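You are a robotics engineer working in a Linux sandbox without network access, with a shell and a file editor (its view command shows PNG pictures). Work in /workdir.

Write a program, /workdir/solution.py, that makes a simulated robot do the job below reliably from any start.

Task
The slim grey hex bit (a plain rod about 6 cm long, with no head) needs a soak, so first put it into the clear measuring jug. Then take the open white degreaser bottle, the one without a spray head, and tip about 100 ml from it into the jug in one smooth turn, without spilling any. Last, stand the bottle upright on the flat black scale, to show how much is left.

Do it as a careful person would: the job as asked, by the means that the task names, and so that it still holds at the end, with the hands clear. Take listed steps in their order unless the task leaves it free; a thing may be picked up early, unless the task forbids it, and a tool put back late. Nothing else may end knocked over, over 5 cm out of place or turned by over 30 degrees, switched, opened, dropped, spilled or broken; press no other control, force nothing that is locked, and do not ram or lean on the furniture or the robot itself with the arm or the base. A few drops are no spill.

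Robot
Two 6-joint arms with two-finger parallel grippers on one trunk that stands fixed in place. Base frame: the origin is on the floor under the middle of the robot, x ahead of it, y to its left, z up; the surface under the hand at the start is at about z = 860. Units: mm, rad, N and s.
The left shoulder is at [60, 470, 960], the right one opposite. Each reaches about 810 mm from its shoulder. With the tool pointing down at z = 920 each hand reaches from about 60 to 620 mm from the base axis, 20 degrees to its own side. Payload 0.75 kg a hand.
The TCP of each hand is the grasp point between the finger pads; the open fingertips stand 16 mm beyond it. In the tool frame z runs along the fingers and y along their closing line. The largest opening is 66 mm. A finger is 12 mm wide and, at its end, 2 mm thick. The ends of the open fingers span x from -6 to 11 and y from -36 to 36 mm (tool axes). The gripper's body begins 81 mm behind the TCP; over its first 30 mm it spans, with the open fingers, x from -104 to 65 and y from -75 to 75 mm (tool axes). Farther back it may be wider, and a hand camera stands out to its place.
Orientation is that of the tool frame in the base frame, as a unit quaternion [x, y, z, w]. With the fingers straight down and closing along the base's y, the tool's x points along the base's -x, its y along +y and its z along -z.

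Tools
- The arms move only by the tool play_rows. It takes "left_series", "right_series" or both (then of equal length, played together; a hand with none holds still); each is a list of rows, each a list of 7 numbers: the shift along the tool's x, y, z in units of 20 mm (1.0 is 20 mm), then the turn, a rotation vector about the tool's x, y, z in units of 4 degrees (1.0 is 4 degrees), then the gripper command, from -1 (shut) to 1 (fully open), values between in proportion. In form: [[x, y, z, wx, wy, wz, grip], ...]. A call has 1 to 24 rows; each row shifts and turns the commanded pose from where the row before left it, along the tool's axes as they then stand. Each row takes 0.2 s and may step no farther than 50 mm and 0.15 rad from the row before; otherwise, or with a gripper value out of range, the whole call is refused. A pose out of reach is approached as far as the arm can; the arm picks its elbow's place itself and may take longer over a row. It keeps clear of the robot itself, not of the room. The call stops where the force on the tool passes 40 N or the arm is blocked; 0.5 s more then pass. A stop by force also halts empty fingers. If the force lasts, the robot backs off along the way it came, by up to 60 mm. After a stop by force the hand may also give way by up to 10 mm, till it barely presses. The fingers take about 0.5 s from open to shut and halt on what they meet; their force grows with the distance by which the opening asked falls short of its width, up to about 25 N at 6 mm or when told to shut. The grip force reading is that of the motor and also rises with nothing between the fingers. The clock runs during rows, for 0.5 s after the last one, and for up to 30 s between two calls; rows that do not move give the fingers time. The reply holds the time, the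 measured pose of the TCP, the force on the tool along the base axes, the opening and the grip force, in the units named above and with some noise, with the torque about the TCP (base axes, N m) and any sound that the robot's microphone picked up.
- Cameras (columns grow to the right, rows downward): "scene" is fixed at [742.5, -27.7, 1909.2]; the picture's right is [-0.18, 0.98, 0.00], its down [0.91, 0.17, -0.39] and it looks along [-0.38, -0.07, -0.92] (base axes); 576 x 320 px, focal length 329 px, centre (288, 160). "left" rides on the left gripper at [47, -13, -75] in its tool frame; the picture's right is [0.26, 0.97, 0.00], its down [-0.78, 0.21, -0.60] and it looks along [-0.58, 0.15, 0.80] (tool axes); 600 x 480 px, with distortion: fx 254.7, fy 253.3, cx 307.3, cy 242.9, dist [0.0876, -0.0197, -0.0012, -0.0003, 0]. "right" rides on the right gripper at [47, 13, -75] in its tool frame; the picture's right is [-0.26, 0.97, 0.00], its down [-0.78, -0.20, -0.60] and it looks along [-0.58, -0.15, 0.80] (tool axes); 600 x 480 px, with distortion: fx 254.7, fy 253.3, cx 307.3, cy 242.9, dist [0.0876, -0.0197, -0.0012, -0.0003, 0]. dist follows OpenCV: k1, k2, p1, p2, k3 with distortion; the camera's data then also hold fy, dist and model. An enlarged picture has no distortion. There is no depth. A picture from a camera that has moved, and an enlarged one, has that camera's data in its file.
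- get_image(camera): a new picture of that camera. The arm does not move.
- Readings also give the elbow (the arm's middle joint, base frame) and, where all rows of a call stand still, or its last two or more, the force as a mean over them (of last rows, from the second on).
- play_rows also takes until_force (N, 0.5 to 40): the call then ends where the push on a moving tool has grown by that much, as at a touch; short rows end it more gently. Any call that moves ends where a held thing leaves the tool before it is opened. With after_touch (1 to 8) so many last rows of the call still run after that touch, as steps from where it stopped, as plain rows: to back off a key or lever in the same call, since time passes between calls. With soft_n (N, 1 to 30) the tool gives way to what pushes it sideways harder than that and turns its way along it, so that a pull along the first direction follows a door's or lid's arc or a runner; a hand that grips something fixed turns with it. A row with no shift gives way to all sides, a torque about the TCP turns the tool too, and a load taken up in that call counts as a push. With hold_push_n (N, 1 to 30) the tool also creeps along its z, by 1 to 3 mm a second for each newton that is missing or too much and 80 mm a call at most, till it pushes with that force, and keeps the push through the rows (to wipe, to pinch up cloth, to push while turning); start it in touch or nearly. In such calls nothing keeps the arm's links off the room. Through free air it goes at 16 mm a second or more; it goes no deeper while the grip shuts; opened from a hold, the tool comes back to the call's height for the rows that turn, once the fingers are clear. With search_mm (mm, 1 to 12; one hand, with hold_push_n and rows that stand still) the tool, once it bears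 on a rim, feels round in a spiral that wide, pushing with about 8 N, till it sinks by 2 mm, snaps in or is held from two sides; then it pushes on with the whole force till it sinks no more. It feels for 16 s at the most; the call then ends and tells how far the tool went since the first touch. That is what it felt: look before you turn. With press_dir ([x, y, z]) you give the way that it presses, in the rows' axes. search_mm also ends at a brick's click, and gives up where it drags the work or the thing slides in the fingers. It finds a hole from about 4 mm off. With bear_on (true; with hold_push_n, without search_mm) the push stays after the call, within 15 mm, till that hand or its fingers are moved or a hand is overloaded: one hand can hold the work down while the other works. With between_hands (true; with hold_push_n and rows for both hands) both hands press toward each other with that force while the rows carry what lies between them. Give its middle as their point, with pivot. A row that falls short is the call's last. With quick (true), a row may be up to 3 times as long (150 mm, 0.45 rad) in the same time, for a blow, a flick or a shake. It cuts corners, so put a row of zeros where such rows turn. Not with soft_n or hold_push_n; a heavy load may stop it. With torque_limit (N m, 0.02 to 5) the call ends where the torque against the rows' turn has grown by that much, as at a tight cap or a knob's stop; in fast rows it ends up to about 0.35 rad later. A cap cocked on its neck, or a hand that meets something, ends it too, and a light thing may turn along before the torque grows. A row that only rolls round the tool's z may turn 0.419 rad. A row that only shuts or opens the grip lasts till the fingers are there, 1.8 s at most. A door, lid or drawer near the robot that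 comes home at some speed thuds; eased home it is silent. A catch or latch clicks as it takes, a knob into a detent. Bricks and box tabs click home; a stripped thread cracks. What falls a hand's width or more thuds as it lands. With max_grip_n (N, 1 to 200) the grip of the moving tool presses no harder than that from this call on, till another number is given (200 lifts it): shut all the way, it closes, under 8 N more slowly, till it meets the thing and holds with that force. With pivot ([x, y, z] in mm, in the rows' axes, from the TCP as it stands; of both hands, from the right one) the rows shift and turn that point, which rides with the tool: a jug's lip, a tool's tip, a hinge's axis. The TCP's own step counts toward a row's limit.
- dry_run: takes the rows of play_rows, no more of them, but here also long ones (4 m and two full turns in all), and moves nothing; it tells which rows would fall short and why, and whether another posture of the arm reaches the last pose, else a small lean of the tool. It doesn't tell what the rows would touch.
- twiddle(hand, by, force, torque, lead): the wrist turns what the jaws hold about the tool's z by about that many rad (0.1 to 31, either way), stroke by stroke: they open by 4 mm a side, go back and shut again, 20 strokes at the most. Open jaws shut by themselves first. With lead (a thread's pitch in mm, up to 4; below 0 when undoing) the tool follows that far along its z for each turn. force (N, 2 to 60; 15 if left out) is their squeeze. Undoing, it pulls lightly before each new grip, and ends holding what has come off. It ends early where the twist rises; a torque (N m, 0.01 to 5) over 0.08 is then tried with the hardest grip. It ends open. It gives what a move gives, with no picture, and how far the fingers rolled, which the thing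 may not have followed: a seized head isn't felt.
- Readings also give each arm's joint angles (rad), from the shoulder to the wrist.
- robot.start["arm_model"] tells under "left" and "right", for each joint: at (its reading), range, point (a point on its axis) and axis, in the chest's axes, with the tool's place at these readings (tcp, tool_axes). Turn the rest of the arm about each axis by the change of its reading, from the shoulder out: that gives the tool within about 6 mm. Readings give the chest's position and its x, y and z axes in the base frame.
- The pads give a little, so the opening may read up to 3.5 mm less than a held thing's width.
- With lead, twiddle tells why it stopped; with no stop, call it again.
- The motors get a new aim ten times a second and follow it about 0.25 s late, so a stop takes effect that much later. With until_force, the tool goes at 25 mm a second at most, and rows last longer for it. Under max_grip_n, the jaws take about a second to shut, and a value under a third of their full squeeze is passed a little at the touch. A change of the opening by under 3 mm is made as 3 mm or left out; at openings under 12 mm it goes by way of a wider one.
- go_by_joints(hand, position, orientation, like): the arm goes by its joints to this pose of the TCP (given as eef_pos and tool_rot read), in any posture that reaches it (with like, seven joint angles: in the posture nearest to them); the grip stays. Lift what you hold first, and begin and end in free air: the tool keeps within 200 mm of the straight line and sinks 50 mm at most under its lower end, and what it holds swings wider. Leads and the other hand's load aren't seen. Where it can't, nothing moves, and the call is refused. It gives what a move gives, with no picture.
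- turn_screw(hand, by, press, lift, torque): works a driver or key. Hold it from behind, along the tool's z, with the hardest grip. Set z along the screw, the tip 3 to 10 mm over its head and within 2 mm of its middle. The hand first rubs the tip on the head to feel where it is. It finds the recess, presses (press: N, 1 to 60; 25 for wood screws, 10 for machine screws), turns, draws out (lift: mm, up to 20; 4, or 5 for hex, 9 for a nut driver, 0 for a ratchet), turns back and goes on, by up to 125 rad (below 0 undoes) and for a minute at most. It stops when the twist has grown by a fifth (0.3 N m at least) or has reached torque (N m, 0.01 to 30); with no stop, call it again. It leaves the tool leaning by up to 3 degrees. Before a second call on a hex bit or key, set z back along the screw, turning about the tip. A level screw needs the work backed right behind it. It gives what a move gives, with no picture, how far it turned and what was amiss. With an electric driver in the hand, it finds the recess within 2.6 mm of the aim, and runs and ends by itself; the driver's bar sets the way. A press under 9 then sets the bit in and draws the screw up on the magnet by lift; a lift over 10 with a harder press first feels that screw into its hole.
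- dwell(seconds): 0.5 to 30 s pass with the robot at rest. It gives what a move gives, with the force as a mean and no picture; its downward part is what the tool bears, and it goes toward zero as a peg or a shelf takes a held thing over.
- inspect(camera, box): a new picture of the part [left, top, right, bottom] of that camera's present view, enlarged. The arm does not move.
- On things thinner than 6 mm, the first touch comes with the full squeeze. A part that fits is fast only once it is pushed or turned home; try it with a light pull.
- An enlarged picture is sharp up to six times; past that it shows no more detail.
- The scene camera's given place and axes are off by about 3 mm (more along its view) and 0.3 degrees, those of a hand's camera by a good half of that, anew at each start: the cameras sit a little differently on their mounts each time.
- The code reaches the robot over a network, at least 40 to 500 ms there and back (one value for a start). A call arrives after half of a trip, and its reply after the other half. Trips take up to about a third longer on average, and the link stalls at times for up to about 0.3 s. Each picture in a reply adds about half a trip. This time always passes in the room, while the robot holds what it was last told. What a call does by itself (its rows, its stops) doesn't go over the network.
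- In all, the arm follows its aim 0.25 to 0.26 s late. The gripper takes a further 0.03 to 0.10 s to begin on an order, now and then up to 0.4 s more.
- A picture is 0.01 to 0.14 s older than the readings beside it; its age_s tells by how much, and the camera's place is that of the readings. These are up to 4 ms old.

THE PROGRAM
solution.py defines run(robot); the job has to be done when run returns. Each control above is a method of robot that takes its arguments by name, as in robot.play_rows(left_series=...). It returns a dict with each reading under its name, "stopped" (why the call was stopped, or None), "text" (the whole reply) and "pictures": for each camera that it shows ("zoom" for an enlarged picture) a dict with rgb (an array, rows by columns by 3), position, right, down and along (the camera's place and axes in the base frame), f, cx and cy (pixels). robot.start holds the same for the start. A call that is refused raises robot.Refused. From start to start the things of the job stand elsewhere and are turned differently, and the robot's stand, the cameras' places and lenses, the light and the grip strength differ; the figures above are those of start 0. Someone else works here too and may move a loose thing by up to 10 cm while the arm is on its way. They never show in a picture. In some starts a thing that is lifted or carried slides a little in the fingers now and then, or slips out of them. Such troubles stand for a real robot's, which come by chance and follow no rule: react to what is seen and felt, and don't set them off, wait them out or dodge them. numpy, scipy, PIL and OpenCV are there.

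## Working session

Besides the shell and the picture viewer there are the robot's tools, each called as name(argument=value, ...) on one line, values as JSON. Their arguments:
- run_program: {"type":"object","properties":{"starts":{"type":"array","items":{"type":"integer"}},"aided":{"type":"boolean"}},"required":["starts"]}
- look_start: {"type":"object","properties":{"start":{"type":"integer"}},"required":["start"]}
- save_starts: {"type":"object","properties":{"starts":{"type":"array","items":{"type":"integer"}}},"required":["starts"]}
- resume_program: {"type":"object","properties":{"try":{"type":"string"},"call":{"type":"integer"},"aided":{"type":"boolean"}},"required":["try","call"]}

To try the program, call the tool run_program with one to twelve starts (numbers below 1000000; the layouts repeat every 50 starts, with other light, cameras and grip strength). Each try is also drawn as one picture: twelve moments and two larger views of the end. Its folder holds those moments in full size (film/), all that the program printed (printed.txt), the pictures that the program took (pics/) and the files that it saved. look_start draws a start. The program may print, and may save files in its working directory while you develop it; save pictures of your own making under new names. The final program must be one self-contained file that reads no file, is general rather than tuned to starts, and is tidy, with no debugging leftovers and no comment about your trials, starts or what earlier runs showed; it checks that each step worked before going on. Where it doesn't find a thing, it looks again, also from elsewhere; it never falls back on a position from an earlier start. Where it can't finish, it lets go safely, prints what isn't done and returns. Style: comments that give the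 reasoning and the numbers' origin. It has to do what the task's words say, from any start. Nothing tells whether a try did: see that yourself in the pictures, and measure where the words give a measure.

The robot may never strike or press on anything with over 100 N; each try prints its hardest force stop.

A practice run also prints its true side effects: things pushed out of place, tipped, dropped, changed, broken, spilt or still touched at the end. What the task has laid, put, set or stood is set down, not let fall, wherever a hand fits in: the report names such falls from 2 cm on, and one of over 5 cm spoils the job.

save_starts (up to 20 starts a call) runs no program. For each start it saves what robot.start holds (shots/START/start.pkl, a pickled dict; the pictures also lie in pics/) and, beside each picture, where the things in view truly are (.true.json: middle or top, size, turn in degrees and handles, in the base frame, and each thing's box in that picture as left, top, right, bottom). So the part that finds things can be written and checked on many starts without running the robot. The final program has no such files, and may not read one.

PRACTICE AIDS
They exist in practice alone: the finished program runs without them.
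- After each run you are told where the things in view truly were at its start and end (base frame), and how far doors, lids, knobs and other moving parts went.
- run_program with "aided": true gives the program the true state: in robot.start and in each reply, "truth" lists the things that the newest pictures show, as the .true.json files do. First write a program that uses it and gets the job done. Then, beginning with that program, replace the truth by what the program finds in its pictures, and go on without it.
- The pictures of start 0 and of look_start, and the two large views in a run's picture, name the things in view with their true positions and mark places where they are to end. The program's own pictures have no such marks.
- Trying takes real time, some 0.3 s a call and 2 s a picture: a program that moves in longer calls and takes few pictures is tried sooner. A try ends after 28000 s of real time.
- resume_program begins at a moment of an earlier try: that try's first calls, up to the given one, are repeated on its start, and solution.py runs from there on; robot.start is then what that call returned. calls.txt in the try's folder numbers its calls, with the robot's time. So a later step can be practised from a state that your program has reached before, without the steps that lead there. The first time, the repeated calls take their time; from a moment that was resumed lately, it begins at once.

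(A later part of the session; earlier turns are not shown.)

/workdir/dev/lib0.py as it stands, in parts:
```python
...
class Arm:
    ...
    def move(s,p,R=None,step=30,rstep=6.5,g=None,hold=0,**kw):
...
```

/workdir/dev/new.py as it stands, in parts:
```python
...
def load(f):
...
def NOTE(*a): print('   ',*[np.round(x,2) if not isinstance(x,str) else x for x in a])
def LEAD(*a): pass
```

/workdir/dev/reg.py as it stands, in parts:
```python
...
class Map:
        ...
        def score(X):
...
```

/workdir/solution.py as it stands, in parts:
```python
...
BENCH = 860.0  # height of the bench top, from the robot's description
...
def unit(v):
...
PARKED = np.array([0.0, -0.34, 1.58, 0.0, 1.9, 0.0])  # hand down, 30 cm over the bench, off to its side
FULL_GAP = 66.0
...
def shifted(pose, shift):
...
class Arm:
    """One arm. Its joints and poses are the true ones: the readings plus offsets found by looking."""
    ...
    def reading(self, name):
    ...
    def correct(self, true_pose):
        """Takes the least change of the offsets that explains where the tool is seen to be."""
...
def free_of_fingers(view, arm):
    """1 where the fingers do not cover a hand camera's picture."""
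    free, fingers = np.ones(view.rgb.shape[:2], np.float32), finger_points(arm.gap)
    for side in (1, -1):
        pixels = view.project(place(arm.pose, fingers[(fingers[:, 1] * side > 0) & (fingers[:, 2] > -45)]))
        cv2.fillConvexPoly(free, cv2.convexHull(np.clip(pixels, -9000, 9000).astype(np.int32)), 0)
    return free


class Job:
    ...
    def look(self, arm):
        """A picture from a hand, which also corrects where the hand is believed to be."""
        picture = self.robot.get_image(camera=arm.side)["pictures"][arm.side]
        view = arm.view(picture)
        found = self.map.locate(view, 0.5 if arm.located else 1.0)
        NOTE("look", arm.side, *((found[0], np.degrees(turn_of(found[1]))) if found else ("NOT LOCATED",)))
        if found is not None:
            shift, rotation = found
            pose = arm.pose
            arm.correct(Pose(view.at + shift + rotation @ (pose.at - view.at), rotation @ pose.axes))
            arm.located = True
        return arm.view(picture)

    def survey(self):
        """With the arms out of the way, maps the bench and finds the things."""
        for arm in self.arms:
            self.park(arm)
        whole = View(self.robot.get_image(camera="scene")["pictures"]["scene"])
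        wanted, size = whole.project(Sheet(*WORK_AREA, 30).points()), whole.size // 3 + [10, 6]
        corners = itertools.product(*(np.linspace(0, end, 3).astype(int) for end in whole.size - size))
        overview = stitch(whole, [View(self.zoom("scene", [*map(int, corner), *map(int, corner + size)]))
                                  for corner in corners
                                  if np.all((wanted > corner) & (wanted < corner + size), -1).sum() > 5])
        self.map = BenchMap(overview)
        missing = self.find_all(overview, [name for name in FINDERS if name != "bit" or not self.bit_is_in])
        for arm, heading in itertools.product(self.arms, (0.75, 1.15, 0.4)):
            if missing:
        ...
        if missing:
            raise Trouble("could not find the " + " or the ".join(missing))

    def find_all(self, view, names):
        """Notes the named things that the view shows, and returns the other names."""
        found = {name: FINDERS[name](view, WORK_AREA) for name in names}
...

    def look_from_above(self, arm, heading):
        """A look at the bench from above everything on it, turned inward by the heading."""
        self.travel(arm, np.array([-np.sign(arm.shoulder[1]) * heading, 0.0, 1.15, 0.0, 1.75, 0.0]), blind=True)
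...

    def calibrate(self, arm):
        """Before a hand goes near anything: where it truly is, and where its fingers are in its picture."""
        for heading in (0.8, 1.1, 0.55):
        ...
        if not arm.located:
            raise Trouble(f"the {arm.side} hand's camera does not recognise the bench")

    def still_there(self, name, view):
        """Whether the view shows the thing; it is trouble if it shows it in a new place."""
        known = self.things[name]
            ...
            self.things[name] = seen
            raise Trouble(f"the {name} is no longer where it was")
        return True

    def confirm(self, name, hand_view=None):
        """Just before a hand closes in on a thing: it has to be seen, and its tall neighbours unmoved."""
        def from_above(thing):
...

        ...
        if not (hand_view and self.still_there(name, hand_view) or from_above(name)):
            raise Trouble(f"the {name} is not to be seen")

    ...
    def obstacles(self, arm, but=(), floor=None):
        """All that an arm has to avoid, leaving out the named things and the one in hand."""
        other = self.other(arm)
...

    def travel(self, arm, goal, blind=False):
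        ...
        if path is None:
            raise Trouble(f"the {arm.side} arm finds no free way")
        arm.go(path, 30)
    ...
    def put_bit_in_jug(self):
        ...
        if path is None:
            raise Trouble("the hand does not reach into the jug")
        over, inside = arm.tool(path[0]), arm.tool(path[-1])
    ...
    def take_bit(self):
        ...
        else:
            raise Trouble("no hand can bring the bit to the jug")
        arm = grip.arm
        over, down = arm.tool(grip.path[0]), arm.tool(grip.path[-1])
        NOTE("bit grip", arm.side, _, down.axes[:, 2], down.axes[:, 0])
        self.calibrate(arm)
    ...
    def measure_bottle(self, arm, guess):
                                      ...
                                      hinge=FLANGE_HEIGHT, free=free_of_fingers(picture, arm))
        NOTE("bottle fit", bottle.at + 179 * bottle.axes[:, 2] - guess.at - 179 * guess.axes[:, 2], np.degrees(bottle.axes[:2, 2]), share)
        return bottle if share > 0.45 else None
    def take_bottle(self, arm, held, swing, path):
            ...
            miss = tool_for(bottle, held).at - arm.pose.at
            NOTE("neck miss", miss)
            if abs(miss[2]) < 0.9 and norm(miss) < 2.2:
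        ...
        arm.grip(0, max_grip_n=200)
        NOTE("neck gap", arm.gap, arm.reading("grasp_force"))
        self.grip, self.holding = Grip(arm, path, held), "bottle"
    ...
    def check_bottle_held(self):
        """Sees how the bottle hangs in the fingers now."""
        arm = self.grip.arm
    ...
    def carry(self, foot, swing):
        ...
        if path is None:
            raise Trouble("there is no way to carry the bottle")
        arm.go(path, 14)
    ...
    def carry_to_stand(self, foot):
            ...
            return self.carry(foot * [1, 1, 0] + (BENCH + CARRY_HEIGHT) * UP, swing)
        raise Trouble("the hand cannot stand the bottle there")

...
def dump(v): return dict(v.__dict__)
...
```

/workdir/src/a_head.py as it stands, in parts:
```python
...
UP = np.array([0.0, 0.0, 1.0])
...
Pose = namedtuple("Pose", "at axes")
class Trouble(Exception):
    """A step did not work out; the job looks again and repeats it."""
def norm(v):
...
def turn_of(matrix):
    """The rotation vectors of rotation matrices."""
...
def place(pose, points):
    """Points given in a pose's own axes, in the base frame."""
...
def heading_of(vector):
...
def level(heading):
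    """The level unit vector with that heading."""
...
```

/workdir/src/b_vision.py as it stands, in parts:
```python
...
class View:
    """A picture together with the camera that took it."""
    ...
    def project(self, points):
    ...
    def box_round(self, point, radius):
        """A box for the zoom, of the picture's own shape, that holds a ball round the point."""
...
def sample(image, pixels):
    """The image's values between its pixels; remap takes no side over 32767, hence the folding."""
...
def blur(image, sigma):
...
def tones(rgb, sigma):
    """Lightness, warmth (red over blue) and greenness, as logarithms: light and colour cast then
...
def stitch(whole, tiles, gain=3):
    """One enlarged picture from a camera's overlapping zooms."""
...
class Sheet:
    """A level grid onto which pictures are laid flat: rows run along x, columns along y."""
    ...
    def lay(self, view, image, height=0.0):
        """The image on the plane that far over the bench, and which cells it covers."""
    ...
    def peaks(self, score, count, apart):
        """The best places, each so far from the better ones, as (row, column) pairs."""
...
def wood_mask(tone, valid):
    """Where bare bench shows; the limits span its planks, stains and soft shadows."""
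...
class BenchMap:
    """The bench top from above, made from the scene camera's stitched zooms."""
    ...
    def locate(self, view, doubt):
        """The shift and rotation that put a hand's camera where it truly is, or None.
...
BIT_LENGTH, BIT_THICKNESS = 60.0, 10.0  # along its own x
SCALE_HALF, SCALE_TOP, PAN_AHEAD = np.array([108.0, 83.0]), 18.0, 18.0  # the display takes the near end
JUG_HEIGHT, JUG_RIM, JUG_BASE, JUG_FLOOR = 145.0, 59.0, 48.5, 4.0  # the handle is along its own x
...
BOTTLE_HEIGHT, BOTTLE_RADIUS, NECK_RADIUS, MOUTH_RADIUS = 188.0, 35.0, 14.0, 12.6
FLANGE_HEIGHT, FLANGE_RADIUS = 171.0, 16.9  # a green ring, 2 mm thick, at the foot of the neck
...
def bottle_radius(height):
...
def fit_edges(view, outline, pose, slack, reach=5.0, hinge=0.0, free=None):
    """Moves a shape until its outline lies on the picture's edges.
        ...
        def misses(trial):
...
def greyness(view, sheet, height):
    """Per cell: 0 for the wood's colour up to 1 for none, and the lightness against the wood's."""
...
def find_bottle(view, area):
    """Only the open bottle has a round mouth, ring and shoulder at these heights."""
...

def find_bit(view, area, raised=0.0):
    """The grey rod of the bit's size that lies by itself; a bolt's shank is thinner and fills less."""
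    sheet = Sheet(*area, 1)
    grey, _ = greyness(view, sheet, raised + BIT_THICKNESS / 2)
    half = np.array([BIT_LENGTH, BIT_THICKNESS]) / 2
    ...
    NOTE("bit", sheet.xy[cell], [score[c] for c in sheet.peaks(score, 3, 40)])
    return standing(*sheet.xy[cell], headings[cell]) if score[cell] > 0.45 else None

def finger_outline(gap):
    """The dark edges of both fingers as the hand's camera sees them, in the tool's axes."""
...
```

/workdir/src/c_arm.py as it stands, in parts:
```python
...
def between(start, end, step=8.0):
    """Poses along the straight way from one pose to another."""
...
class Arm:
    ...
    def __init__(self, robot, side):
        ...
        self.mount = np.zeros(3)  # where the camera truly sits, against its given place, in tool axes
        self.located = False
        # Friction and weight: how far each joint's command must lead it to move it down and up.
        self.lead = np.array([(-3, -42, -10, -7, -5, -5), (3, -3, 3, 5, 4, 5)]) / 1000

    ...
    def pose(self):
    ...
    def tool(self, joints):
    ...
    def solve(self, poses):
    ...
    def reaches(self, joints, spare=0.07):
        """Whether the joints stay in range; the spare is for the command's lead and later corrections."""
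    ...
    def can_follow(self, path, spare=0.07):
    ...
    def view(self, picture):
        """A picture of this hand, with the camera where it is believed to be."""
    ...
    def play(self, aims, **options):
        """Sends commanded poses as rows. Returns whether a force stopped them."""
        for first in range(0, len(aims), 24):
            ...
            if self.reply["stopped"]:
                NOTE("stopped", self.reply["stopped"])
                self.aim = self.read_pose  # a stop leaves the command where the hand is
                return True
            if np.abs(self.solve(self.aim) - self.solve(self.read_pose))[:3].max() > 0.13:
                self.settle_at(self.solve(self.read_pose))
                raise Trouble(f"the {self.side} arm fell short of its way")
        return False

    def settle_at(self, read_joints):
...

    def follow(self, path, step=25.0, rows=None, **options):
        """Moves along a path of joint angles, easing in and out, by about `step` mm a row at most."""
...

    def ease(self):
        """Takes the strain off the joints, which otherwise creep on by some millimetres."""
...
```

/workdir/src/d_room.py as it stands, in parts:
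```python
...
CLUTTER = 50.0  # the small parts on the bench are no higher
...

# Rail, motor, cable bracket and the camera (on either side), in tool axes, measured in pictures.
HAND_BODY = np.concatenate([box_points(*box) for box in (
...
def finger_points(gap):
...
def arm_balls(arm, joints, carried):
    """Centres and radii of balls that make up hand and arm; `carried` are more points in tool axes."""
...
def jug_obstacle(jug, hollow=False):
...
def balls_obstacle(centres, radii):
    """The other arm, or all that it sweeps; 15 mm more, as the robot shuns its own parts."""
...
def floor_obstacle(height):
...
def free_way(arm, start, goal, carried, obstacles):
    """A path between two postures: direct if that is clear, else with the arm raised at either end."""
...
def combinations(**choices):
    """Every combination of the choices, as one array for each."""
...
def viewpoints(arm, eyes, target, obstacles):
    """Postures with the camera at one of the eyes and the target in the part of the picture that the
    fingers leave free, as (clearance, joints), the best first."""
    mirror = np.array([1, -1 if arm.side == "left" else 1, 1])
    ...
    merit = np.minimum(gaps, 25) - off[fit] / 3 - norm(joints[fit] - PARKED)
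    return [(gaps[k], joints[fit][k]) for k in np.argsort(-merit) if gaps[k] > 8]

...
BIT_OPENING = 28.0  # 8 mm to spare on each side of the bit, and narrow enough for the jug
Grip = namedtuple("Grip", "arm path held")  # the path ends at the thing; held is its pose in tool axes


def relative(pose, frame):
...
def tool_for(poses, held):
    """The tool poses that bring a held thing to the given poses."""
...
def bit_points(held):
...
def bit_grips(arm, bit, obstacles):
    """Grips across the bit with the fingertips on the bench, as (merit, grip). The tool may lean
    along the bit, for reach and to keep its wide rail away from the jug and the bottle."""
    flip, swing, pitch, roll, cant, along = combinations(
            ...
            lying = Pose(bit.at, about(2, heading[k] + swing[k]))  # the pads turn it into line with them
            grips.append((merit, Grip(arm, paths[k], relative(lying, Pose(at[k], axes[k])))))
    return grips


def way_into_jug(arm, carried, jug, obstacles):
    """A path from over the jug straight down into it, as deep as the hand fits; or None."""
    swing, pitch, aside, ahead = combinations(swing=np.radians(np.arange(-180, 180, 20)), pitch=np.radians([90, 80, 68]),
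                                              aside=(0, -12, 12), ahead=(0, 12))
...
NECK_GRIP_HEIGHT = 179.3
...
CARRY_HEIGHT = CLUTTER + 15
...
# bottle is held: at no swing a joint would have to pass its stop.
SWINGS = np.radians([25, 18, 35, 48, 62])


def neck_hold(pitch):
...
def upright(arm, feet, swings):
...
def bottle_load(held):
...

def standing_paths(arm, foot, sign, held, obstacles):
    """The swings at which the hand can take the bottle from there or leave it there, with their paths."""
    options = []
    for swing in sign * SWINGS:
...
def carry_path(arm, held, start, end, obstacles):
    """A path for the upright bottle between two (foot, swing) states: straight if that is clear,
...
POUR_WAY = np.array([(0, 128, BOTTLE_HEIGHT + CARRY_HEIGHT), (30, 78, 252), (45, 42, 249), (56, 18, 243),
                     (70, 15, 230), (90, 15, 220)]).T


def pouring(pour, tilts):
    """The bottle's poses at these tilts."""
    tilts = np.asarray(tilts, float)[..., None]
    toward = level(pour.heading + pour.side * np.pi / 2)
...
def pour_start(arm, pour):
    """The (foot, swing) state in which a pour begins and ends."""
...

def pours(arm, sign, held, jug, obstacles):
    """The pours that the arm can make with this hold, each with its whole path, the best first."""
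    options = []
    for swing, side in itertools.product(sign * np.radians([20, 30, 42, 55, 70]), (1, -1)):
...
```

```bash
cd /workdir && python3 - <<'E'
import re
# ---------- arm
s=open('src/c_arm.py').read()
old=s[s.index("    def follow(self"):s.index("    def ease(self)")]
new='''    def step_through(self, stations, pressing=False):
        """Moves to one posture a row, each joint led by what it needs for its direction. Unless the
        hand is pressing on something, what a joint then lacks shows the lead for the next time."""
        if not self.reaches(stations, -0.02).all():
            raise Trouble(f"the way is out of the {self.side} arm's reach")
        before = self.joints
        lead, aims, sense = self.solve(self.aim) - before + self.offsets, [], np.zeros(6)
        for last, station in zip([before, *stations], stations):
            sense = np.where(np.abs(station - last) > 0.001, np.sign(station - last), sense)
            wanted = np.where(sense > 0, self.lead[1], np.where(sense < 0, self.lead[0], lead))
            lead = lead + np.clip(wanted - lead, -0.02, 0.02) if len(stations) > 1 else wanted
            aims.append(self.tool(station - self.offsets + lead))
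        self.play(aims)
        moved, short = (self.joints - before) * sense > 0.002, stations[-1] - self.joints
        for j in () if pressing else np.flatnonzero(sense):
            upward = int(sense[j] > 0)
            change = np.clip(lead[j] + short[j] - self.lead[upward, j], -0.02, 0.02)
            self.lead[upward, j] += change
            self.lead[1 - upward, j] += change / 2 * moved[j]
        LEAD(self, sense, short)

    def follow(self, path, step=25.0, pressing=False):
        """Moves along a path of joint angles, easing in and out, by about `step` mm a row at most."""
        if not self.can_follow(path, -0.02):
            raise Trouble(f"the way is out of the {self.side} arm's reach")
        poses = self.tool(path)
        turns = norm(turn_of(poses.axes[1:] @ np.swapaxes(poses.axes[:-1], 1, 2)))
        way = np.r_[0, np.cumsum(np.maximum(norm(np.diff(poses.at, axis=0)), 230 * turns) + 1e-9)]
        count = int(way[-1] / step + min(3, way[-1] / 8)) + 1
        pace = np.minimum(np.minimum(np.arange(count) + 1, count - np.arange(count)), 4)
        stations = np.stack([np.interp(np.cumsum(pace) / pace.sum() * way[-1], way, q) for q in path.T], 1)
        self.step_through(stations, pressing)

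    def line_to(self, pose, step=15.0, within=None, pressing=False):
        """Moves the tool straight to a pose; with `within`, creeps on till it is that near."""
        for _ in range(4 if within else 1):
            self.follow(self.solve(between(self.pose, pose)), step, pressing)
            if within and norm(self.pose.at - pose.at) < within:
                break
        NOTE("line", self.side, self.pose.at - pose.at, np.degrees(turn_of(self.pose.axes @ pose.axes.T)), _)

    def back_out(self):
        """Leaves a tight place by the straight way on which the hand came in."""
        way_out, self.way_out = self.way_out, None
        if way_out is not None:
            self.line_to(way_out)

'''
s=s.replace(old,new)
s=s.replace('''        """Sends commanded poses as rows. Returns whether a force stopped them."""''','''        """Sends commanded poses as rows."""''')
s=s.replace('''                NOTE("stopped", self.reply["stopped"])
                self.aim = self.read_pose  # a stop leaves the command where the hand is
                return True
''','''                self.aim = self.read_pose  # a stop leaves the command where the hand is
                raise Trouble(f"the {self.side} hand was stopped: {self.reply['stopped']}")
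''')
s=s.replace('''                raise Trouble(f"the {self.side} arm fell short of its way")
        return False
''','''                raise Trouble(f"the {self.side} arm fell short of its way")
''')
s=s.replace('''        self.located = False
''','''        self.located = False
        self.way_out = None  # in a tight place, the pose from which the hand came in
''')
open('src/c_arm.py','w').write(s)
E
cat > src/b_wet.py <<'E'


# ----------------------------------------------------------------------------------- the liquid

BORE, BOTTLE_FLOOR, NECK_FOOT = 34.0, 2.0, 169.0  # the bottle inside; its wall is 1 mm thick
BIT_VOLUME = 5.2  # a hexagon of 10 mm across the flats, 60 mm long


def tint(rgb):
    """Green over red, as a logarithm: the degreaser takes the red out of whatever lies behind it."""
    smooth = np.log(blur(rgb, 1.0) + 6)
    return smooth[..., 1] - smooth[..., 0]


def rise(profile, half):
    """At each place of a profile, the mean of so many values after it less that of those before."""
    return np.r_[[0] * half, np.convolve(profile, np.r_[[1] * half, 0, [-1] * half] / half, "valid"), [0] * half]


def read_fill(view, bottle):
    """The ml in the upright bottle, from the liquid's edge on the far wall as it shows through the
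    mouth; or None."""
    eye = (view.at - bottle.at) @ bottle.axes
    heights = np.arange(130, 5, -0.5)
    wall = BORE * level(heading_of(-eye) + np.linspace(-0.5, 0.5, 41)) + heights[:, None, None] * UP
    shows = np.all([norm((eye + (wall - eye) * (z - eye[2]) / (wall[..., 2:] - eye[2]))[..., :2]) < MOUTH_RADIUS - 1
                    for z in (NECK_FOOT, BOTTLE_HEIGHT)], 0)
    rows = shows.sum(1) > 8
    if rows.sum() < 40:
        return None
    profile = (sample(tint(view.rgb), view.project(place(bottle, wall))) * shows)[rows].sum(1) / shows[rows].sum(1)
    steps = rise(profile, 10)
    NOTE("fill", heights[rows][steps.argmax()], steps.max(), heights[rows][[0, -1]])
    return np.pi * BORE ** 2 * (heights[rows][steps.argmax()] - BOTTLE_FLOOR) / 1000 if steps.max() > 0.05 else None


def tilt_keeping(volume):
    """The tilt at which just so many ml lie below the mouth's lower lip."""
    height, across = np.meshgrid(np.arange(BOTTLE_FLOOR + 1, BOTTLE_HEIGHT, 2), np.arange(-BORE, BORE, 0.5) + 0.25)
    cells = 2 * np.sqrt(np.maximum((bottle_radius(height) - 1) ** 2 - across ** 2, 0)) / 1000
    tilts = np.radians(np.arange(110, 40, -1))
    kept = [cells[(height - BOTTLE_HEIGHT) * np.cos(t) < (across - MOUTH_RADIUS) * np.sin(t)].sum() for t in tilts]
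    return np.interp(volume, kept, tilts)


class Gauge:
    """Reads the ml in the jug from the side, by what has turned green since it was empty."""

    def __init__(self, empty, jug):
        self.empty = tint(empty.rgb)
        self.heights = np.arange(-6, 45, 0.25)
        bore = JUG_BASE - 1.5 + (JUG_RIM - JUG_BASE) / JUG_HEIGHT * np.maximum(self.heights, 0)
        arc = level(heading_of(jug.at - empty.at) + np.linspace(-0.7, 0.7, 41)) * bore[:, None, None]
        self.far, self.near = (empty.project(jug.at + side * arc + self.heights[:, None, None] * UP) for side in (1, -1))

    def read(self, view):
        change = tint(view.rgb) - self.empty
        far, near = (rise(np.median(sample(change, wall), 1), 8) for wall in (self.far, self.near))
        top = self.heights[far.argmin()]
        bottom = self.heights[near[self.heights < JUG_FLOOR + 6].argmax()]
        NOTE("gauge", top, bottom, far.min(), near.max())
        if far.min() > -0.04:
            return 0.0
        return jug_volume(top - bottom)


def jug_volume(depth):
    bore = JUG_BASE - 1.5 + (JUG_RIM - JUG_BASE) / JUG_HEIGHT * (JUG_FLOOR + depth / 2)
    return np.pi * bore ** 2 * depth / 1000 - BIT_VOLUME * np.clip(depth / BIT_THICKNESS, 0, 1)
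E
cat > /tmp/f3.py <<'E'
exec(open('/workdir/dev/new.py').read())
D=pickle.load(open('runs/014_start8/fill.pkl','rb'))
def mk(d):
    v=View.__new__(View); v.__dict__.update(d); return v
B=Pose(*D['bottle'])
for w,z in D['views']:
    w,z=mk(w),mk(z)
    b=B
    for p,reach in((w,6),(z,2.5)):
        b,sh=fit_edges(p,bottle_outline,b,(5,5,5,0.02,0.02,0),reach,hinge=FLANGE_HEIGHT)
    print(read_fill(z,b))
for v in (10,20,30,50,75,100,130,160,200,250,300,350,400): print(v,np.degrees(tilt_keeping(v)).round(1),end='; ')
print(jug_volume(14.7))
E
python3 /tmp/f3.py
```

```text
None
    fill 64.5 0.06 [76.   5.5]
226.98006922186255
    fill 64.5 0.06 [79.   5.5]
226.98006922186255
    fill 65.0 0.06 [102.5   5.5]
228.79590977563743
10 101.5; 20 99.0; 30 97.5; 50 95.6; 75 93.8; 100 92.3; 130 90.6; 160 88.9; 200 86.9; 250 84.3; 300 81.8; 350 79.2; 400 76.3; 100.4138315814203
```

```bash
cd /workdir && mv src/b_wet.py src/b_zliquid.py && sed -i 's/if steps.max() > 0.05 else/if steps.max() > 0.025 else/' src/b_zliquid.py && cat > src/e_job.py <<'E'


# -------------------------------------------------------------------------------------- the job

FINDERS = {"bit": find_bit, "jug": find_jug, "bottle": find_bottle, "scale": find_scale}
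WORK_AREA = (180, -520), (800, 480)  # where a hand could take or leave a thing
WANTED = 100.0  # ml
# The bottle is turned so far that this much more would run out in the end: the flow then has
# slowed to some ml a second when the jug has its share, and a degree of error does not stop it.
SURPLUS = 32.0
ATTEMPTS = 7


def area_round(pose, half):
    return pose.at[:2] - half, pose.at[:2] + half


def over(foot):
    """The place of the bottle's foot when it is carried above that spot."""
    return np.r_[foot[:2], BENCH + CARRY_HEIGHT]


def free_of_fingers(view, arm):
    """1 where the fingers do not cover a hand camera's picture."""
    free, fingers = np.ones(view.rgb.shape[:2], np.float32), finger_points(arm.gap)
    for side in (1, -1):
        pixels = view.project(place(arm.pose, fingers[(fingers[:, 1] * side > 0) & (fingers[:, 2] > -45)]))
        cv2.fillConvexPoly(free, cv2.convexHull(np.clip(pixels, -9000, 9000).astype(np.int32)), 0)
    return free


class Job:
    def __init__(self, robot):
        self.robot = robot
        self.arms = [Arm(robot, "left"), Arm(robot, "right")]
        self.scene = View(robot.start["pictures"]["scene"])
        self.map = None
        self.things = {}  # where each thing last stood
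        self.holding = None  # the name of the thing that a hand holds now
        self.grip = None  # and the grip on it
        self.swing = 0.0  # of the hand that holds the bottle
        self.bit_is_in = False
        self.fill = None  # ml in the bottle before the pour
        self.poured = None  # ml in the jug after it
        self.bottle_is_weighed = False

    def work(self):
        """Does whatever is still to do, from a fresh look at the bench."""
        self.survey()
        if not self.bit_is_in:
            self.put_bit_in_jug()
        if self.poured is None:
            self.pour()
        self.stand_bottle_on_scale()

    def undone(self):
        steps = {"the bit is not in the jug": self.bit_is_in,
                 "the degreaser is not poured": self.poured is not None,
                 f"the jug holds {self.poured or 0:.0f} ml": self.poured is None or abs(self.poured - WANTED) < 20,
                 "the bottle is not on the scale": self.bottle_is_weighed}
        return [words for words, done in steps.items() if not done]

    # ---- looking

    def zoom(self, camera, box):
        return self.robot.inspect(camera=camera, box=box)["pictures"]["zoom"]

    def scene_zoom(self, point, radius):
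        return View(self.zoom("scene", self.scene.box_round(point, radius)))

    def hand_zoom(self, arm, view, point, radius):
        return arm.view(self.zoom(arm.side, view.box_round(point, radius)))

    def look(self, arm):
        """A picture from a hand, which also corrects where the hand is believed to be."""
        picture = self.robot.get_image(camera=arm.side)["pictures"][arm.side]
        view = arm.view(picture)
        found = self.map.locate(view, 0.5 if arm.located else 1.0)
        NOTE("look", arm.side, *((found[0], np.degrees(turn_of(found[1]))) if found else ("NOT LOCATED",)))
        if found is not None:
            shift, rotation = found
            pose = arm.pose
            arm.correct(Pose(view.at + shift + rotation @ (pose.at - view.at), rotation @ pose.axes))
            arm.located = True
        return arm.view(picture)

    def overview(self):
        """The work area through the scene camera's zoom, with the arms out of the way."""
        for arm in self.arms:
            self.park(arm)
        whole = View(self.robot.get_image(camera="scene")["pictures"]["scene"])
        wanted, size = whole.project(Sheet(*WORK_AREA, 30).points()), whole.size // 3 + [10, 6]
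        corners = itertools.product(*(np.linspace(0, end, 3).astype(int) for end in whole.size - size))
        return stitch(whole, [View(self.zoom("scene", [*map(int, corner), *map(int, corner + size)]))
                              for corner in corners
                              if np.all((wanted > corner) & (wanted < corner + size), -1).sum() > 5])

    def survey(self):
        """Maps the bench and finds the things; the hands look for what the scene camera misses."""
        overview = self.overview()
        self.map = BenchMap(overview)
        needless = {"bit"} if self.bit_is_in or self.holding == "bit" else set()
        missing = self.find_all(overview, [name for name in FINDERS if name not in needless])
        for heading, arm in itertools.product((0.75, 1.15, 0.4), self.arms):
            if missing:
                missing = self.find_all(self.look_from_above(arm, heading), missing)
                self.park(arm)
        if missing:
            raise Trouble("could not find the " + " or the ".join(missing))
        self.things["bottle"] = self.rested(self.things["bottle"])
        self.bit_is_in = self.bit_is_in or not needless and self.is_in_jug(self.things["bit"])

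    def find_all(self, view, names):
        """Notes the named things that the view shows, and returns the other names."""
        found = {name: FINDERS[name](view, WORK_AREA) for name in names}
        self.things.update({name: pose for name, pose in found.items() if pose is not None})
        return [name for name, pose in found.items() if pose is None]

    def is_in_jug(self, bit):
        return bit is not None and norm(bit.at - self.things["jug"].at) < JUG_BASE

    def rested(self, bottle):
        """Things are found as if they stood on the bench. One on the scale is nearer to the camera."""
        if np.any(np.abs(relative(bottle, self.things["scale"]).at[:2]) > SCALE_HALF):
            return bottle
        sight = self.scene.at - bottle.at - FLANGE_HEIGHT * UP
        return shifted(bottle, sight / sight[2] * (BENCH + SCALE_TOP - bottle.at[2]))

    def look_from_above(self, arm, heading):
        """A look at the bench from above everything on it, turned inward by the heading."""
        self.travel(arm, np.array([-np.sign(arm.shoulder[1]) * heading, 0.0, 1.15, 0.0, 1.75, 0.0]))
        return self.look(arm)

    def calibrate(self, arm):
        """Before a hand goes near anything: where it truly is, and where its fingers are in its picture."""
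        for heading in (0.8, 1.1, 0.55):
            if arm.located:
                return
            view = self.look_from_above(arm, heading)
            fits = [fit_edges(view, lambda eye: finger_outline(arm.gap), shifted(arm.pose, arm.pose.axes @ [x, y, 0]),
                              (2, 2, 2, 0, 0, 0), reach=2) for x, y in itertools.product((0, -2, 2), repeat=2)]
            fingers, share = max(fits, key=lambda fit: fit[1])
            NOTE("mount", (fingers.at - arm.pose.at) @ fingers.axes, share)
            if share > 0.6:
                arm.mount = arm.mount - (fingers.at - arm.pose.at) @ fingers.axes
                arm.correct(fingers)
        if not arm.located:
            raise Trouble(f"the {arm.side} hand's camera does not recognise the bench")

    def still_there(self, name, view):
        """Whether the view shows the thing; it is trouble if it shows it in a new place."""
        known = self.things[name]
        seen = FINDERS[name](view, area_round(known, 250 if name == "scale" else 170))
        if seen is None:
            return False
        turned = abs(turn_of(seen.axes @ known.axes.T)[2])
        turned = {"bottle": 0, "jug": turned}.get(name, min(turned, np.pi - turned))
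        if norm((seen.at - known.at)[:2]) > 10 or turned > 0.25:
            self.things[name] = seen
            raise Trouble(f"the {name} is no longer where it was")
        return True

    def seen_from_above(self, name):
        return self.still_there(name, self.scene_zoom(self.things[name].at + 70 * UP, 200))

    def check_tall_things(self, but=None):
        for name in ("jug", "bottle"):
            if name not in (but, self.holding):
                self.seen_from_above(name)

    def confirm(self, name, hand_view):
        """Just before a hand closes in on a thing: it has to be seen, and its tall neighbours unmoved."""
        self.check_tall_things(but=name)
        if not (self.still_there(name, hand_view) or self.seen_from_above(name)):
            raise Trouble(f"the {name} is not to be seen")

    # ---- moving

    def other(self, arm):
        return self.arms[1 - self.arms.index(arm)]

    def obstacles(self, arm, but=()):
        """All that an arm has to avoid, leaving out the named things and the one in hand."""
        other = self.other(arm)
        found = [balls_obstacle(*arm_balls(other, other.joints, finger_points(FULL_GAP)))]
        for name, shape in (("jug", jug_obstacle), ("bottle", bottle_obstacle), ("scale", far_side_obstacle)):
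            if name in self.things and name not in but and name != self.holding:
                found.append(shape(self.things[name]))
        if self.holding == "bottle" and self.grip.arm is other:
            found.append(balls_obstacle(place(other.pose, bottle_load(self.grip.held)), 5))
        return found

    def travel(self, arm, goal):
        """A free move. A hand that has not yet been located stays over all that can stand here."""
        arm.back_out()
        carried = finger_points(arm.gap)
        if self.holding == "bit" and self.grip.arm is arm:
            carried = np.r_[carried, bit_points(self.grip.held)]
        floor = floor_obstacle(CLUTTER - 20 if arm.located else BOTTLE_HEIGHT)
        path = free_way(arm, arm.joints, goal, carried, self.obstacles(arm) + [floor])
        if path is None:
            raise Trouble(f"the {arm.side} arm finds no free way")
        arm.follow(path, 30)

    def park(self, arm):
        if np.abs(PARKED - arm.joints).max() > 0.15:
            self.travel(arm, PARKED)

    def recover(self):
        """After trouble: finds out what is still held, stands the bottle down and frees the hands."""
        if self.holding:
            self.grip.arm.grip(0)
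            if not HELD_GAPS[self.holding][0] < self.grip.arm.gap < HELD_GAPS[self.holding][1]:
                self.holding = None
        if self.holding == "bottle":
            self.park(self.other(self.grip.arm))
            self.stand_bottle_at(self.free_spot([self.hold()], self.held_pose().at)[1])
        for arm in self.arms:
            if self.holding and self.grip.arm is arm:
                arm.back_out()
            else:
                arm.grip(min(arm.gap + 12, FULL_GAP))
                arm.back_out()
                arm.grip(FULL_GAP)

    def let_go(self):
        """The end of a job that could not be finished: nothing stays in the hands."""
        self.recover()
        if self.holding == "bit":
            arm = self.grip.arm
            self.travel(arm, self.grip.path[0])
            arm.way_out = arm.pose
            arm.line_to(arm.tool(self.grip.path[-1]), step=8)
            self.holding = None
            self.recover()
        for arm in self.arms:
            self.park(arm)

    def check_held(self):
        low, high = HELD_GAPS[self.holding]
        if not low < self.grip.arm.gap < high:
            lost, self.holding = self.holding, None
            raise Trouble(f"the {lost} is not in the fingers")

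    # ---- the bit

    def put_bit_in_jug(self):
        if self.holding is None:
            self.take_bit()
        arm, jug = self.grip.arm, self.things["jug"]
        path = way_into_jug(self.grip, jug, self.obstacles(arm, but=["jug"]))
        if path is None:
            raise Trouble("the hand does not reach into the jug")
        self.travel(arm, path[0])
        self.confirm("jug", self.look(arm))
        arm.way_out = arm.tool(path[0])
        arm.line_to(arm.way_out, within=3)
        self.check_held()
        arm.line_to(arm.tool(path[-1]), step=10)
        self.check_held()
        arm.grip(22)
        self.holding = None
        arm.back_out()
        arm.grip(FULL_GAP)
        close = self.hand_zoom(arm, self.look(arm), jug.at, 70)
        self.park(arm)
        # Against the jug's wall the bit is hard to make out; then it must at least lie nowhere else.
        if not self.is_in_jug(find_bit(close, area_round(jug, 75), least=0.45)):
            stray = find_bit(self.overview(), WORK_AREA)
            if stray is not None and not self.is_in_jug(stray):
                raise Trouble("the bit has missed the jug")
        self.bit_is_in = True

    def take_bit(self):
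        options = [option for arm in self.arms for option in bit_grips(arm, self.things["bit"], self.obstacles(arm))]
        for _, grip in sorted(options, key=lambda option: -option[0]):
            if way_into_jug(grip, self.things["jug"], self.obstacles(grip.arm, but=["jug"])) is not None:
                break
        else:
            raise Trouble("no hand can bring the bit to the jug")
        arm = grip.arm
        above, down = arm.tool(grip.path[0]), arm.tool(grip.path[-1])
        NOTE("bit grip", arm.side, _, down.axes[:, 2], down.axes[:, 0])
        self.calibrate(arm)
        self.travel(arm, grip.path[0])
        self.confirm("bit", self.look(arm))
        arm.grip(BIT_OPENING)
        arm.way_out = above
        arm.line_to(above, within=3)
        arm.line_to(shifted(down, 12 * UP), step=12, within=1.5)
        # The joints are soft: aiming 2 mm into the bench just rests the fingertips on it.
        arm.line_to(shifted(down, -2 * UP), step=4, pressing=True)
        arm.grip(0)
        NOTE("bit gap", arm.gap, arm.pose.at - down.at, arm.reading("force"))
        self.grip, self.holding = grip, "bit"
        arm.line_to(shifted(down, 12 * UP))
        arm.back_out()
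        self.check_held()

    # ---- handling the bottle

    def holds(self):
        """Every way to hold the bottle; a level tool is best, as it keeps the pads flat on the neck."""
        return [Hold(arm, sign, neck_hold(pitch)) for pitch in (0.0, 0.2) for arm in self.arms for sign in (1, -1)]

    def hold(self):
        return Hold(self.grip.arm, np.sign(self.swing), self.grip.held)

    def ways_to_neck(self, hold, foot):
        return standing_paths(hold, foot, self.obstacles(hold.arm, but=["bottle"]))

    def free_spot(self, givers, near, takers=None):
        """The nearest spot of bare bench on which one of the givers can stand the bottle, and from
        which one of the takers can have it, as (giver, spot)."""
        sheet, bare = self.map.sheet, self.map.wood.copy()
        for name, radius in (("bit", 45), ("bottle", 50)):  # they have left their places
            if name in self.things:
                bare |= norm(sheet.xy - self.things[name].at[:2]) < radius
        room = cv2.distanceTransform(bare.astype(np.uint8), cv2.DIST_L2, 5) * sheet.step
        points = sheet.points()
        usable = (room > BOTTLE_RADIUS + 6) & (jug_obstacle(self.things["jug"])(points + 100 * UP) > BOTTLE_RADIUS + 25)
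        merit = np.where(usable, 2 * np.minimum(room, 65) - norm(points - near), -np.inf)
        for cell in sheet.peaks(merit, 40, 30):
            for giver in givers:
                if usable[cell] and self.ways_to_neck(giver, points[cell]):
                    if takers is None or any(self.ways_to_neck(taker, points[cell]) for taker in takers):
                        return giver, points[cell]
        raise Trouble("there is no free spot to stand the bottle on")

    def fetch_bottle(self, suitable):
        """Gets the bottle into the first of these holds that can take it. If none can, another
        hold first brings it to where one of them does."""
        middle = np.mean([self.things[name].at for name in ("jug", "bottle")], 0)
        if self.holding is None and not any(self.ways_to_neck(hold, self.things["bottle"].at) for hold in suitable):
            givers = [hold for hold in self.holds() if self.ways_to_neck(hold, self.things["bottle"].at)]
            giver, spot = self.free_spot(givers, middle, suitable)
            self.take_bottle([giver])
            self.stand_bottle_at(spot)
        elif self.holding == "bottle":
            self.stand_bottle_at(self.free_spot([self.hold()], middle, suitable)[1])
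        self.take_bottle(suitable)

    def measure_bottle(self, arm, view, guess):
        """The bottle's pose, tilt included, as a hand's camera sees it, and the close picture."""
        close = self.hand_zoom(arm, view, guess.at + 150 * guess.axes[:, 2], 55)
        bottle, share = guess, 0.0
        for picture, reach in ((view, 6), (close, 2.5)):
            bottle, share = fit_edges(picture, bottle_outline, bottle, (5, 5, 5, 0.05, 0.05, 0), reach,
                                      hinge=FLANGE_HEIGHT, free=free_of_fingers(picture, arm))
        NOTE("bottle fit", bottle.at + 179 * bottle.axes[:, 2] - guess.at - 179 * guess.axes[:, 2], np.degrees(bottle.axes[:2, 2]), share)
        if share < 0.6:
            raise Trouble(f"the bottle is not where the {arm.side} hand expects it")
        return bottle

    def take_bottle(self, holds):
        foot = self.things["bottle"].at
        hold, ways = next(((hold, ways) for hold in holds if (ways := self.ways_to_neck(hold, foot))), (None, None))
        if hold is None:
            raise Trouble("no hand reaches the bottle's neck")
        arm, (swing, path) = hold.arm, ways[0]
        NOTE("take bottle", arm.side, np.degrees(swing), hold.held.axes[2])
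        self.park(self.other(arm))
        self.calibrate(arm)
        self.travel(arm, path[0])
        self.confirm("bottle", self.look(arm))
        arm.way_out = arm.tool(path[0])
        bottle = upright(arm, foot, swing)
        # Each look from nearer corrects the last; the pads have only 1.5 mm to spare up and down.
        for back, within in ((45, 3), (20, 1.5), (0, 1.0)):
            end = tool_for(bottle, hold.held)
            arm.line_to(shifted(end, -back * end.axes[:, 2]), step=10, within=within)
            arm.ease()
            seen = self.measure_bottle(arm, self.look(arm), bottle)
            bottle = shifted(bottle, seen.at - bottle.at + NECK_GRIP_HEIGHT * (seen.axes[:, 2] - UP))
        for _ in range(3):
            miss = tool_for(bottle, hold.held).at - arm.pose.at
            NOTE("neck miss", miss)
            if abs(miss[2]) < 0.9 and norm(miss) < 2.2:
                break
            arm.line_to(tool_for(bottle, hold.held), within=0.8)
            arm.ease()
        arm.grip(2 * NECK_RADIUS + 12)  # shutting in two steps lets the pads meet the neck slowly
        arm.grip(0)
        NOTE("neck gap", arm.gap, arm.reading("grasp_force"))
        self.grip, self.holding, self.swing = Grip(arm, path, hold.held), "bottle", swing
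        self.check_held()
        arm.way_out = None
        self.move_bottle(bottle.at + 14 * UP)
        self.check_bottle_held()
        self.move_bottle(over(bottle.at))

    def held_pose(self):
        tool = self.grip.arm.pose
        return Pose(tool.at + tool.axes @ self.grip.held.at, tool.axes @ self.grip.held.axes)

    def move_bottle(self, foot, **options):
        arm = self.grip.arm
        arm.line_to(tool_for(upright(arm, foot, self.swing), self.grip.held), **{"step": 10, **options})

    def check_bottle_held(self):
        """Sees how the bottle hangs in the fingers now."""
        self.check_held()
        arm = self.grip.arm
        view = self.look(arm)
        self.grip = self.grip._replace(held=relative(self.measure_bottle(arm, view, self.held_pose()), arm.pose))
        NOTE("held", relative(arm.pose, self.held_pose()).at, self.held_pose().at, arm.gap)
        TRUTH(self, "held")

    def carry(self, foot, swing):
        arm = self.grip.arm
        self.check_tall_things()
        path = carry_path(arm, self.grip.held, (self.held_pose().at, self.swing), (foot, swing), self.obstacles(arm))
        if path is None:
            raise Trouble("there is no way to carry the bottle")
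        arm.follow(path, 14)
        self.swing = swing
        self.check_bottle_held()

    def stand_bottle_at(self, foot):
        """Carries the bottle there, stands it down and draws the hand back."""
        arm, ways = self.grip.arm, self.ways_to_neck(self.hold(), foot)
        if not ways:
            raise Trouble("the hand cannot stand the bottle there")
        if self.held_pose().at[2] < BENCH + CARRY_HEIGHT - 15:
            self.move_bottle(over(self.held_pose().at))
        self.carry(over(foot), ways[0][0])
        if foot[2] > BENCH:
            self.check_scale_under_hand()
        self.move_bottle(foot + 12 * UP, within=2.5)
        # The soft joints turn a few mm too low into a light push. The foot is down when it stays behind.
        for depth in (6, 11, 16):
            self.move_bottle(foot - depth * UP, step=4, pressing=True)
            NOTE("down", depth, self.held_pose().at - foot, arm.reading("force"))
            if self.held_pose().at[2] > foot[2] - depth + 3.5:
                break
        standing_there = self.held_pose()
        TRUTH(self, "down")
        arm.ease()
        arm.grip(2 * NECK_RADIUS + 8)
        self.things["bottle"], self.holding = Pose(foot, np.eye(3)), None
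        arm.way_out = shifted(arm.pose, -75 * arm.pose.axes[:, 2] + 15 * UP)
        arm.grip(FULL_GAP)
        arm.back_out()
        self.measure_bottle(arm, self.look(arm), standing_there)

    # ---- the pour

    def measure_fill(self):
        """Looks in through the mouth. The steeper look shows the wall up to 105 mm, the flatter one above."""
        bottle = self.things["bottle"]
        mouth = bottle.at + BOTTLE_HEIGHT * UP
        for arm, (aside, height) in itertools.product(sorted(self.arms, key=lambda arm: norm(arm.shoulder - mouth)),
                                                      ((40, 125), (52, 105))):
            eyes = mouth + aside * level(np.arange(6) * np.pi / 3) + height * UP
            for joints in viewpoints(arm, eyes, mouth, self.obstacles(arm))[:1]:
                self.park(self.other(arm))
                self.travel(arm, joints)
                view = self.look(arm)
                self.confirm("bottle", view)
                seen = self.measure_bottle(arm, view, bottle)
                fill = read_fill(self.hand_zoom(arm, view, mouth, 20), seen)
                DUMP("fill", self, seen)
                if fill is not None:
                    return fill
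        raise Trouble("the degreaser's level is not to be seen in the bottle")

    def watch_posts(self, pour, path):
        """Where the other hand can watch the jug's foot from, clear of all that the pour sweeps."""
        arm, watcher, jug = self.grip.arm, self.other(self.grip.arm), self.things["jug"]
        heading, distance, height = combinations(heading=np.radians(np.arange(0, 360, 15)),
                                                 distance=(190, 240, 290), height=(100, 135))
        eyes = jug.at + distance[:, None] * level(heading) + height[:, None] * UP
        unhidden = level(heading) @ unit(pouring(pour, 0.0).at - jug.at) < 0.5
        unhidden &= level(heading) @ jug.axes[:, 0] < 0.85  # not through the handle
        swept = balls_obstacle(*arm_balls(arm, path[::2], bottle_load(self.grip.held)))
        return viewpoints(watcher, eyes[unhidden], jug.at + 40 * UP,
                          self.obstacles(watcher) + [lambda points: swept(points) - 15, floor_obstacle(CLUTTER)])

    def pour(self):
        jug = self.things["jug"]
        for arm in sorted(self.arms, key=lambda arm: -norm(arm.shoulder - self.things["bottle"].at)):
            self.park(self.other(arm))
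            self.calibrate(arm)
        self.fill = self.fill or self.measure_fill()
        for arm in self.arms:
            self.park(arm)
        suitable = [hold for hold in self.holds() if pours(hold, jug, self.obstacles(hold.arm, but=["bottle"]))]
        self.fetch_bottle(sorted(suitable, key=lambda hold: not self.ways_to_neck(hold, self.pan())))
        arm, watcher = self.grip.arm, self.other(self.grip.arm)
        for pour, path in pours(self.hold(), jug, self.obstacles(arm)):
            if self.watch_posts(pour, path):
                break
        else:
            raise Trouble("there is no room to pour and watch")
        NOTE("pour", arm.side, np.degrees(pour.heading), pour.side, self.fill)
        self.carry(*pour_start(arm, pour))
        for joints in self.watch_posts(pour, path)[:1]:
            self.travel(watcher, joints)
        view = self.look(watcher)
        jug, share = fit_edges(view, jug_outline, jug, (3, 3, 3, 0.01, 0.01, 0.02), hinge=70, free=free_of_fingers(view, watcher))
        NOTE("watch", view.at - jug.at, jug.at - pour.jug.at, share)
        box = view.box_round(jug.at + 15 * UP, 62)
        gauge = Gauge(watcher.view(self.zoom(watcher.side, box)), jug)
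        DUMP("empty", self, jug, view)
        self.check_bottle_held()
        self.move_bottle(pour_start(arm, pour)[0], within=3)
        if not self.seen_from_above("jug") and share < 0.4:
            raise Trouble("the jug is not to be seen")
        self.tip(pour, lambda: gauge.read(View(self.zoom(watcher.side, box))))
        self.park(watcher)

    def turn_bottle(self, pour, tilts):
        arm = self.grip.arm
        arm.step_through(arm.solve(tool_for(pouring(pour, tilts), self.grip.held)))
        NOTE("tilt", np.degrees(tilts[-1]), np.degrees(np.arccos(self.held_pose().axes[2, 2])),
             place(self.held_pose(), BOTTLE_HEIGHT * UP[None])[0] - place(pouring(pour, tilts[-1]), BOTTLE_HEIGHT * UP[None])[0])

    def tip(self, pour, read_jug):
        """One turn of the bottle up to the tilt that its fill calls for, and back when the jug has its share."""
        tilt = tilt_keeping(max(self.fill - WANTED - SURPLUS, 10))
        try:
            self.turn_bottle(pour, tilt * np.cumsum(TIP_PACE) / TIP_PACE.sum())
            volumes = [read_jug()]
            DUMP("pour", self)
            TRUTH(self, "tipped")
            while len(volumes) < 25:
                time.sleep(0.5)
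                volumes.append(read_jug())
                DUMP("pour", self)
                gain = volumes[-1] - volumes[-2]
                NOTE("volume", volumes[-1], gain)
                if volumes[-1] + 1.5 * gain > WANTED:
                    break
        finally:
            self.turn_bottle(pour, np.arccos(self.held_pose().axes[2, 2]) * (1 - np.cumsum(BACK_PACE) / BACK_PACE.sum()))
            self.poured = read_jug()
            DUMP("pour", self)
            NOTE("poured", self.poured)

    # ---- the scale

    def pan(self):
        scale = self.things["scale"]
        return scale.at + PAN_AHEAD * scale.axes[:, 0] * np.sign(scale.axes[0, 0]) + SCALE_TOP * UP

    def check_scale_under_hand(self):
        """Hand and bottle hide part of the scale, but had it been moved, wood would show in its place."""
        scale = self.things["scale"]
        view, sheet = self.scene_zoom(scale.at, 200), Sheet(*area_round(scale, 190), 1)
        rgb, valid = sheet.lay(view, view.rgb, SCALE_TOP)
        inside = np.all(np.abs((sheet.points() - scale.at) @ scale.axes)[..., :2] < SCALE_HALF - 5, -1)
        bared = (wood_mask(tones(rgb, 1.2), valid) & inside).sum()
        NOTE("scale bared", bared)
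        if bared > 600:  # mm2: a shift of about a centimetre
            raise Trouble("the scale is no longer where it was")

    def stands_on_pan(self, bottle):
        return bottle is not None and norm(self.rested(bottle).at - self.pan()) < 35  # then all of its foot is on it

    def stand_bottle_on_scale(self):
        if self.holding == "bottle" or not self.stands_on_pan(self.things["bottle"]):
            if self.holding is None or not self.ways_to_neck(self.hold(), self.pan()):
                self.fetch_bottle([hold for hold in self.holds() if self.ways_to_neck(hold, self.pan())])
            self.stand_bottle_at(self.pan())
            self.park(self.grip.arm)
        view = self.scene_zoom(self.pan() + 70 * UP, 200)
        if not self.stands_on_pan(find_bottle(view, area_round(self.things["scale"], 170))):
            raise Trouble("the bottle is not to be seen on the scale")
        self.bottle_is_weighed = True
E
cat > src/f_run.py <<'E'


def run(robot):
    job = Job(robot)
    for attempt in range(ATTEMPTS):
        try:
            if attempt:
                job.recover()
            job.work()
            break
        except (Trouble, robot.Refused) as trouble:
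            print(f"Attempt {attempt + 1}: {trouble}")
            NOTE("TROUBLE", str(trouble))
    else:
        try:
            job.let_go()
        except (Trouble, robot.Refused) as trouble:
            print(f"While letting go: {trouble}")
    print("Not done: " + "; ".join(job.undone()) if job.undone() else f"Done, with {job.poured:.0f} ml in the jug.")
    FINISH(job)
E
python3 - <<'E'
s=open('/workdir/src/d_room.py').read()
s=s.replace('''    return [(gaps[k], joints[fit][k]) for k in np.argsort(-merit) if gaps[k] > 8]''','''    return [joints[fit][k] for k in np.argsort(-merit) if gaps[k] > 10]''')
s=s.replace("fingers leave free, as (clearance, joints), the best first.","fingers leave free, the best first.")
s=s.replace('''is its pose in tool axes
''','''is its pose in tool axes
HELD_GAPS = {"bit": (6, 15), "bottle": (22, 31)}  # their widths, less what the pads give
''')
s=s.replace('''    """Grips across the bit with the fingertips on the bench, as (merit, grip). The tool may lean
    along the bit, for reach and to keep its wide rail away from the jug and the bottle."""''','''    """The best grips across the bit with the fingertips on the bench, as (merit, grip). The tool may
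    lean along the bit, for reach and to keep its wide rail away from the jug and the bottle."""''')
s=s.replace('''Pose(at[k], axes[k])))))
    return grips''','''Pose(at[k], axes[k])))))
    return sorted(grips, key=lambda grip: -grip[0])[:6]''')
s=s.replace('''def way_into_jug(arm, carried, jug, obstacles):
    """A path from over the jug straight down into it, as deep as the hand fits; or None."""
''','''def way_into_jug(grip, jug, obstacles):
    """A path from over the jug straight down into it, as deep as the hand fits; or None."""
    arm, carried = grip.arm, np.r_[finger_points(20), bit_points(grip.held)]
''')
s=s.replace('''SWINGS = np.radians([25, 18, 35, 48, 62])
''','''SWINGS = np.radians([25, 18, 35, 48, 62])
Hold = namedtuple("Hold", "arm sign held")
''')
s=s.replace('''def standing_paths(arm, foot, sign, held, obstacles):
    """The swings at which the hand can take the bottle from there or leave it there, with their paths."""
    options = []''','''def standing_paths(hold, foot, obstacles):
    """The swings at which the hand can take the bottle from there or leave it there, with their paths."""
    (arm, sign, held), options = hold, []''')
s=s.replace('''def pours(arm, sign, held, jug, obstacles):
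    """The pours that the arm can make with this hold, each with its whole path, the best first."""
    options = []''','''def pours(hold, jug, obstacles):
    """The pours that can be made with this hold, each with its whole path, the best first."""
    (arm, sign, held), options = hold, []''')
s=s.replace('''                     (70, 15, 230), (90, 15, 220)]).T
''','''                     (70, 15, 230), (90, 15, 220)]).T
# The turn is one call of 24 rows, so that it never halts. It goes by about 8 degrees a row while
# nothing can run out, and eases through the last 10. The way back cuts the stream at once.
TIP_PACE = np.interp(np.arange(24), [0, 2, 9.5, 13, 16, 23], [3, 8, 8, 3.2, 1.3, 0.5])
BACK_PACE = np.interp(np.arange(24), [0, 1, 17, 23], [3, 5, 5, 1])
''')
open('/workdir/src/d_room.py','w').write(s)
s=open('/workdir/src/b_vision.py').read()
s=s.replace('''def find_bit(view, area, raised=0.0):''','''def find_bit(view, area, least=0.68):''')
s=s.replace("greyness(view, sheet, raised + BIT_THICKNESS / 2)","greyness(view, sheet, BIT_THICKNESS / 2)")
s=s.replace("if score[cell] > 0.45 else None","if score[cell] > least else None")
open('/workdir/src/b_vision.py','w').write(s)
E
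cat > dev/dbg.py <<'E'


import pickle
np.set_printoptions(precision=2,suppress=True,linewidth=200)
LOG=open('log.txt','w')
def NOTE(*a): print(*[np.round(x,2) if not isinstance(x,str) else x for x in a],file=LOG,flush=True)
def LEAD(arm,heading,short): NOTE('   lead',arm.side,'t',arm.reply['t'],heading.astype(int),(short*1000).round(),(arm.lead*1000).round().ravel())
LAST={}
_zoom=Job.zoom
def _z(self,camera,box):
    r=self.robot.inspect(camera=camera,box=box); LAST['r']=r; LAST['cam']=camera; return r['pictures']['zoom']
Job.zoom=_z
def TRUTH(job,tag):
    for t in LAST['r'].get('truth',[]):
        if t['name']=='degreaser bottle': NOTE('   truth',tag,str({k:v for k,v in t.items() if k not in('name','box','size','handles')}),job.held_pose().at+94*job.held_pose().axes[:,2])
DUMPS=[]
def DUMP(tag,job,*more):
    arm=[a for a in job.arms if a.side==LAST['cam']][0]
    DUMPS.append((tag,dict(arm.view(LAST['r']['pictures']['zoom']).__dict__),[tuple(m) if isinstance(m,Pose) else dict(m.__dict__) for m in more]))
def FINISH(job):
    pickle.dump(DUMPS,open('dumps.pkl','wb'))
    if 'scale' in job.things:
        s=job.things['scale']; v=job.scene_zoom(s.at-85*s.axes[:,0]*np.sign(s.axes[0,0]),45); cv2.imwrite('display.png',v.rgb[...,::-1])
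E
cat > dev/mk.sh <<'E'
#!/bin/bash
cd /workdir; cat src/[a-f]_*.py dev/dbg.py "$@" > solution.py; python3 -m py_compile solution.py
E
cat >> dev/new.py <<'E'
def TRUTH(*a): pass
def DUMP(*a): pass
def FINISH(*a): pass
def mk(d):
    v=View.__new__(View); v.__dict__.update(d); return v
E
dev/mk.sh; python3 -m pyflakes solution.py 2>/dev/null | head; python3 --version
```

```text
Python 3.13.15
```

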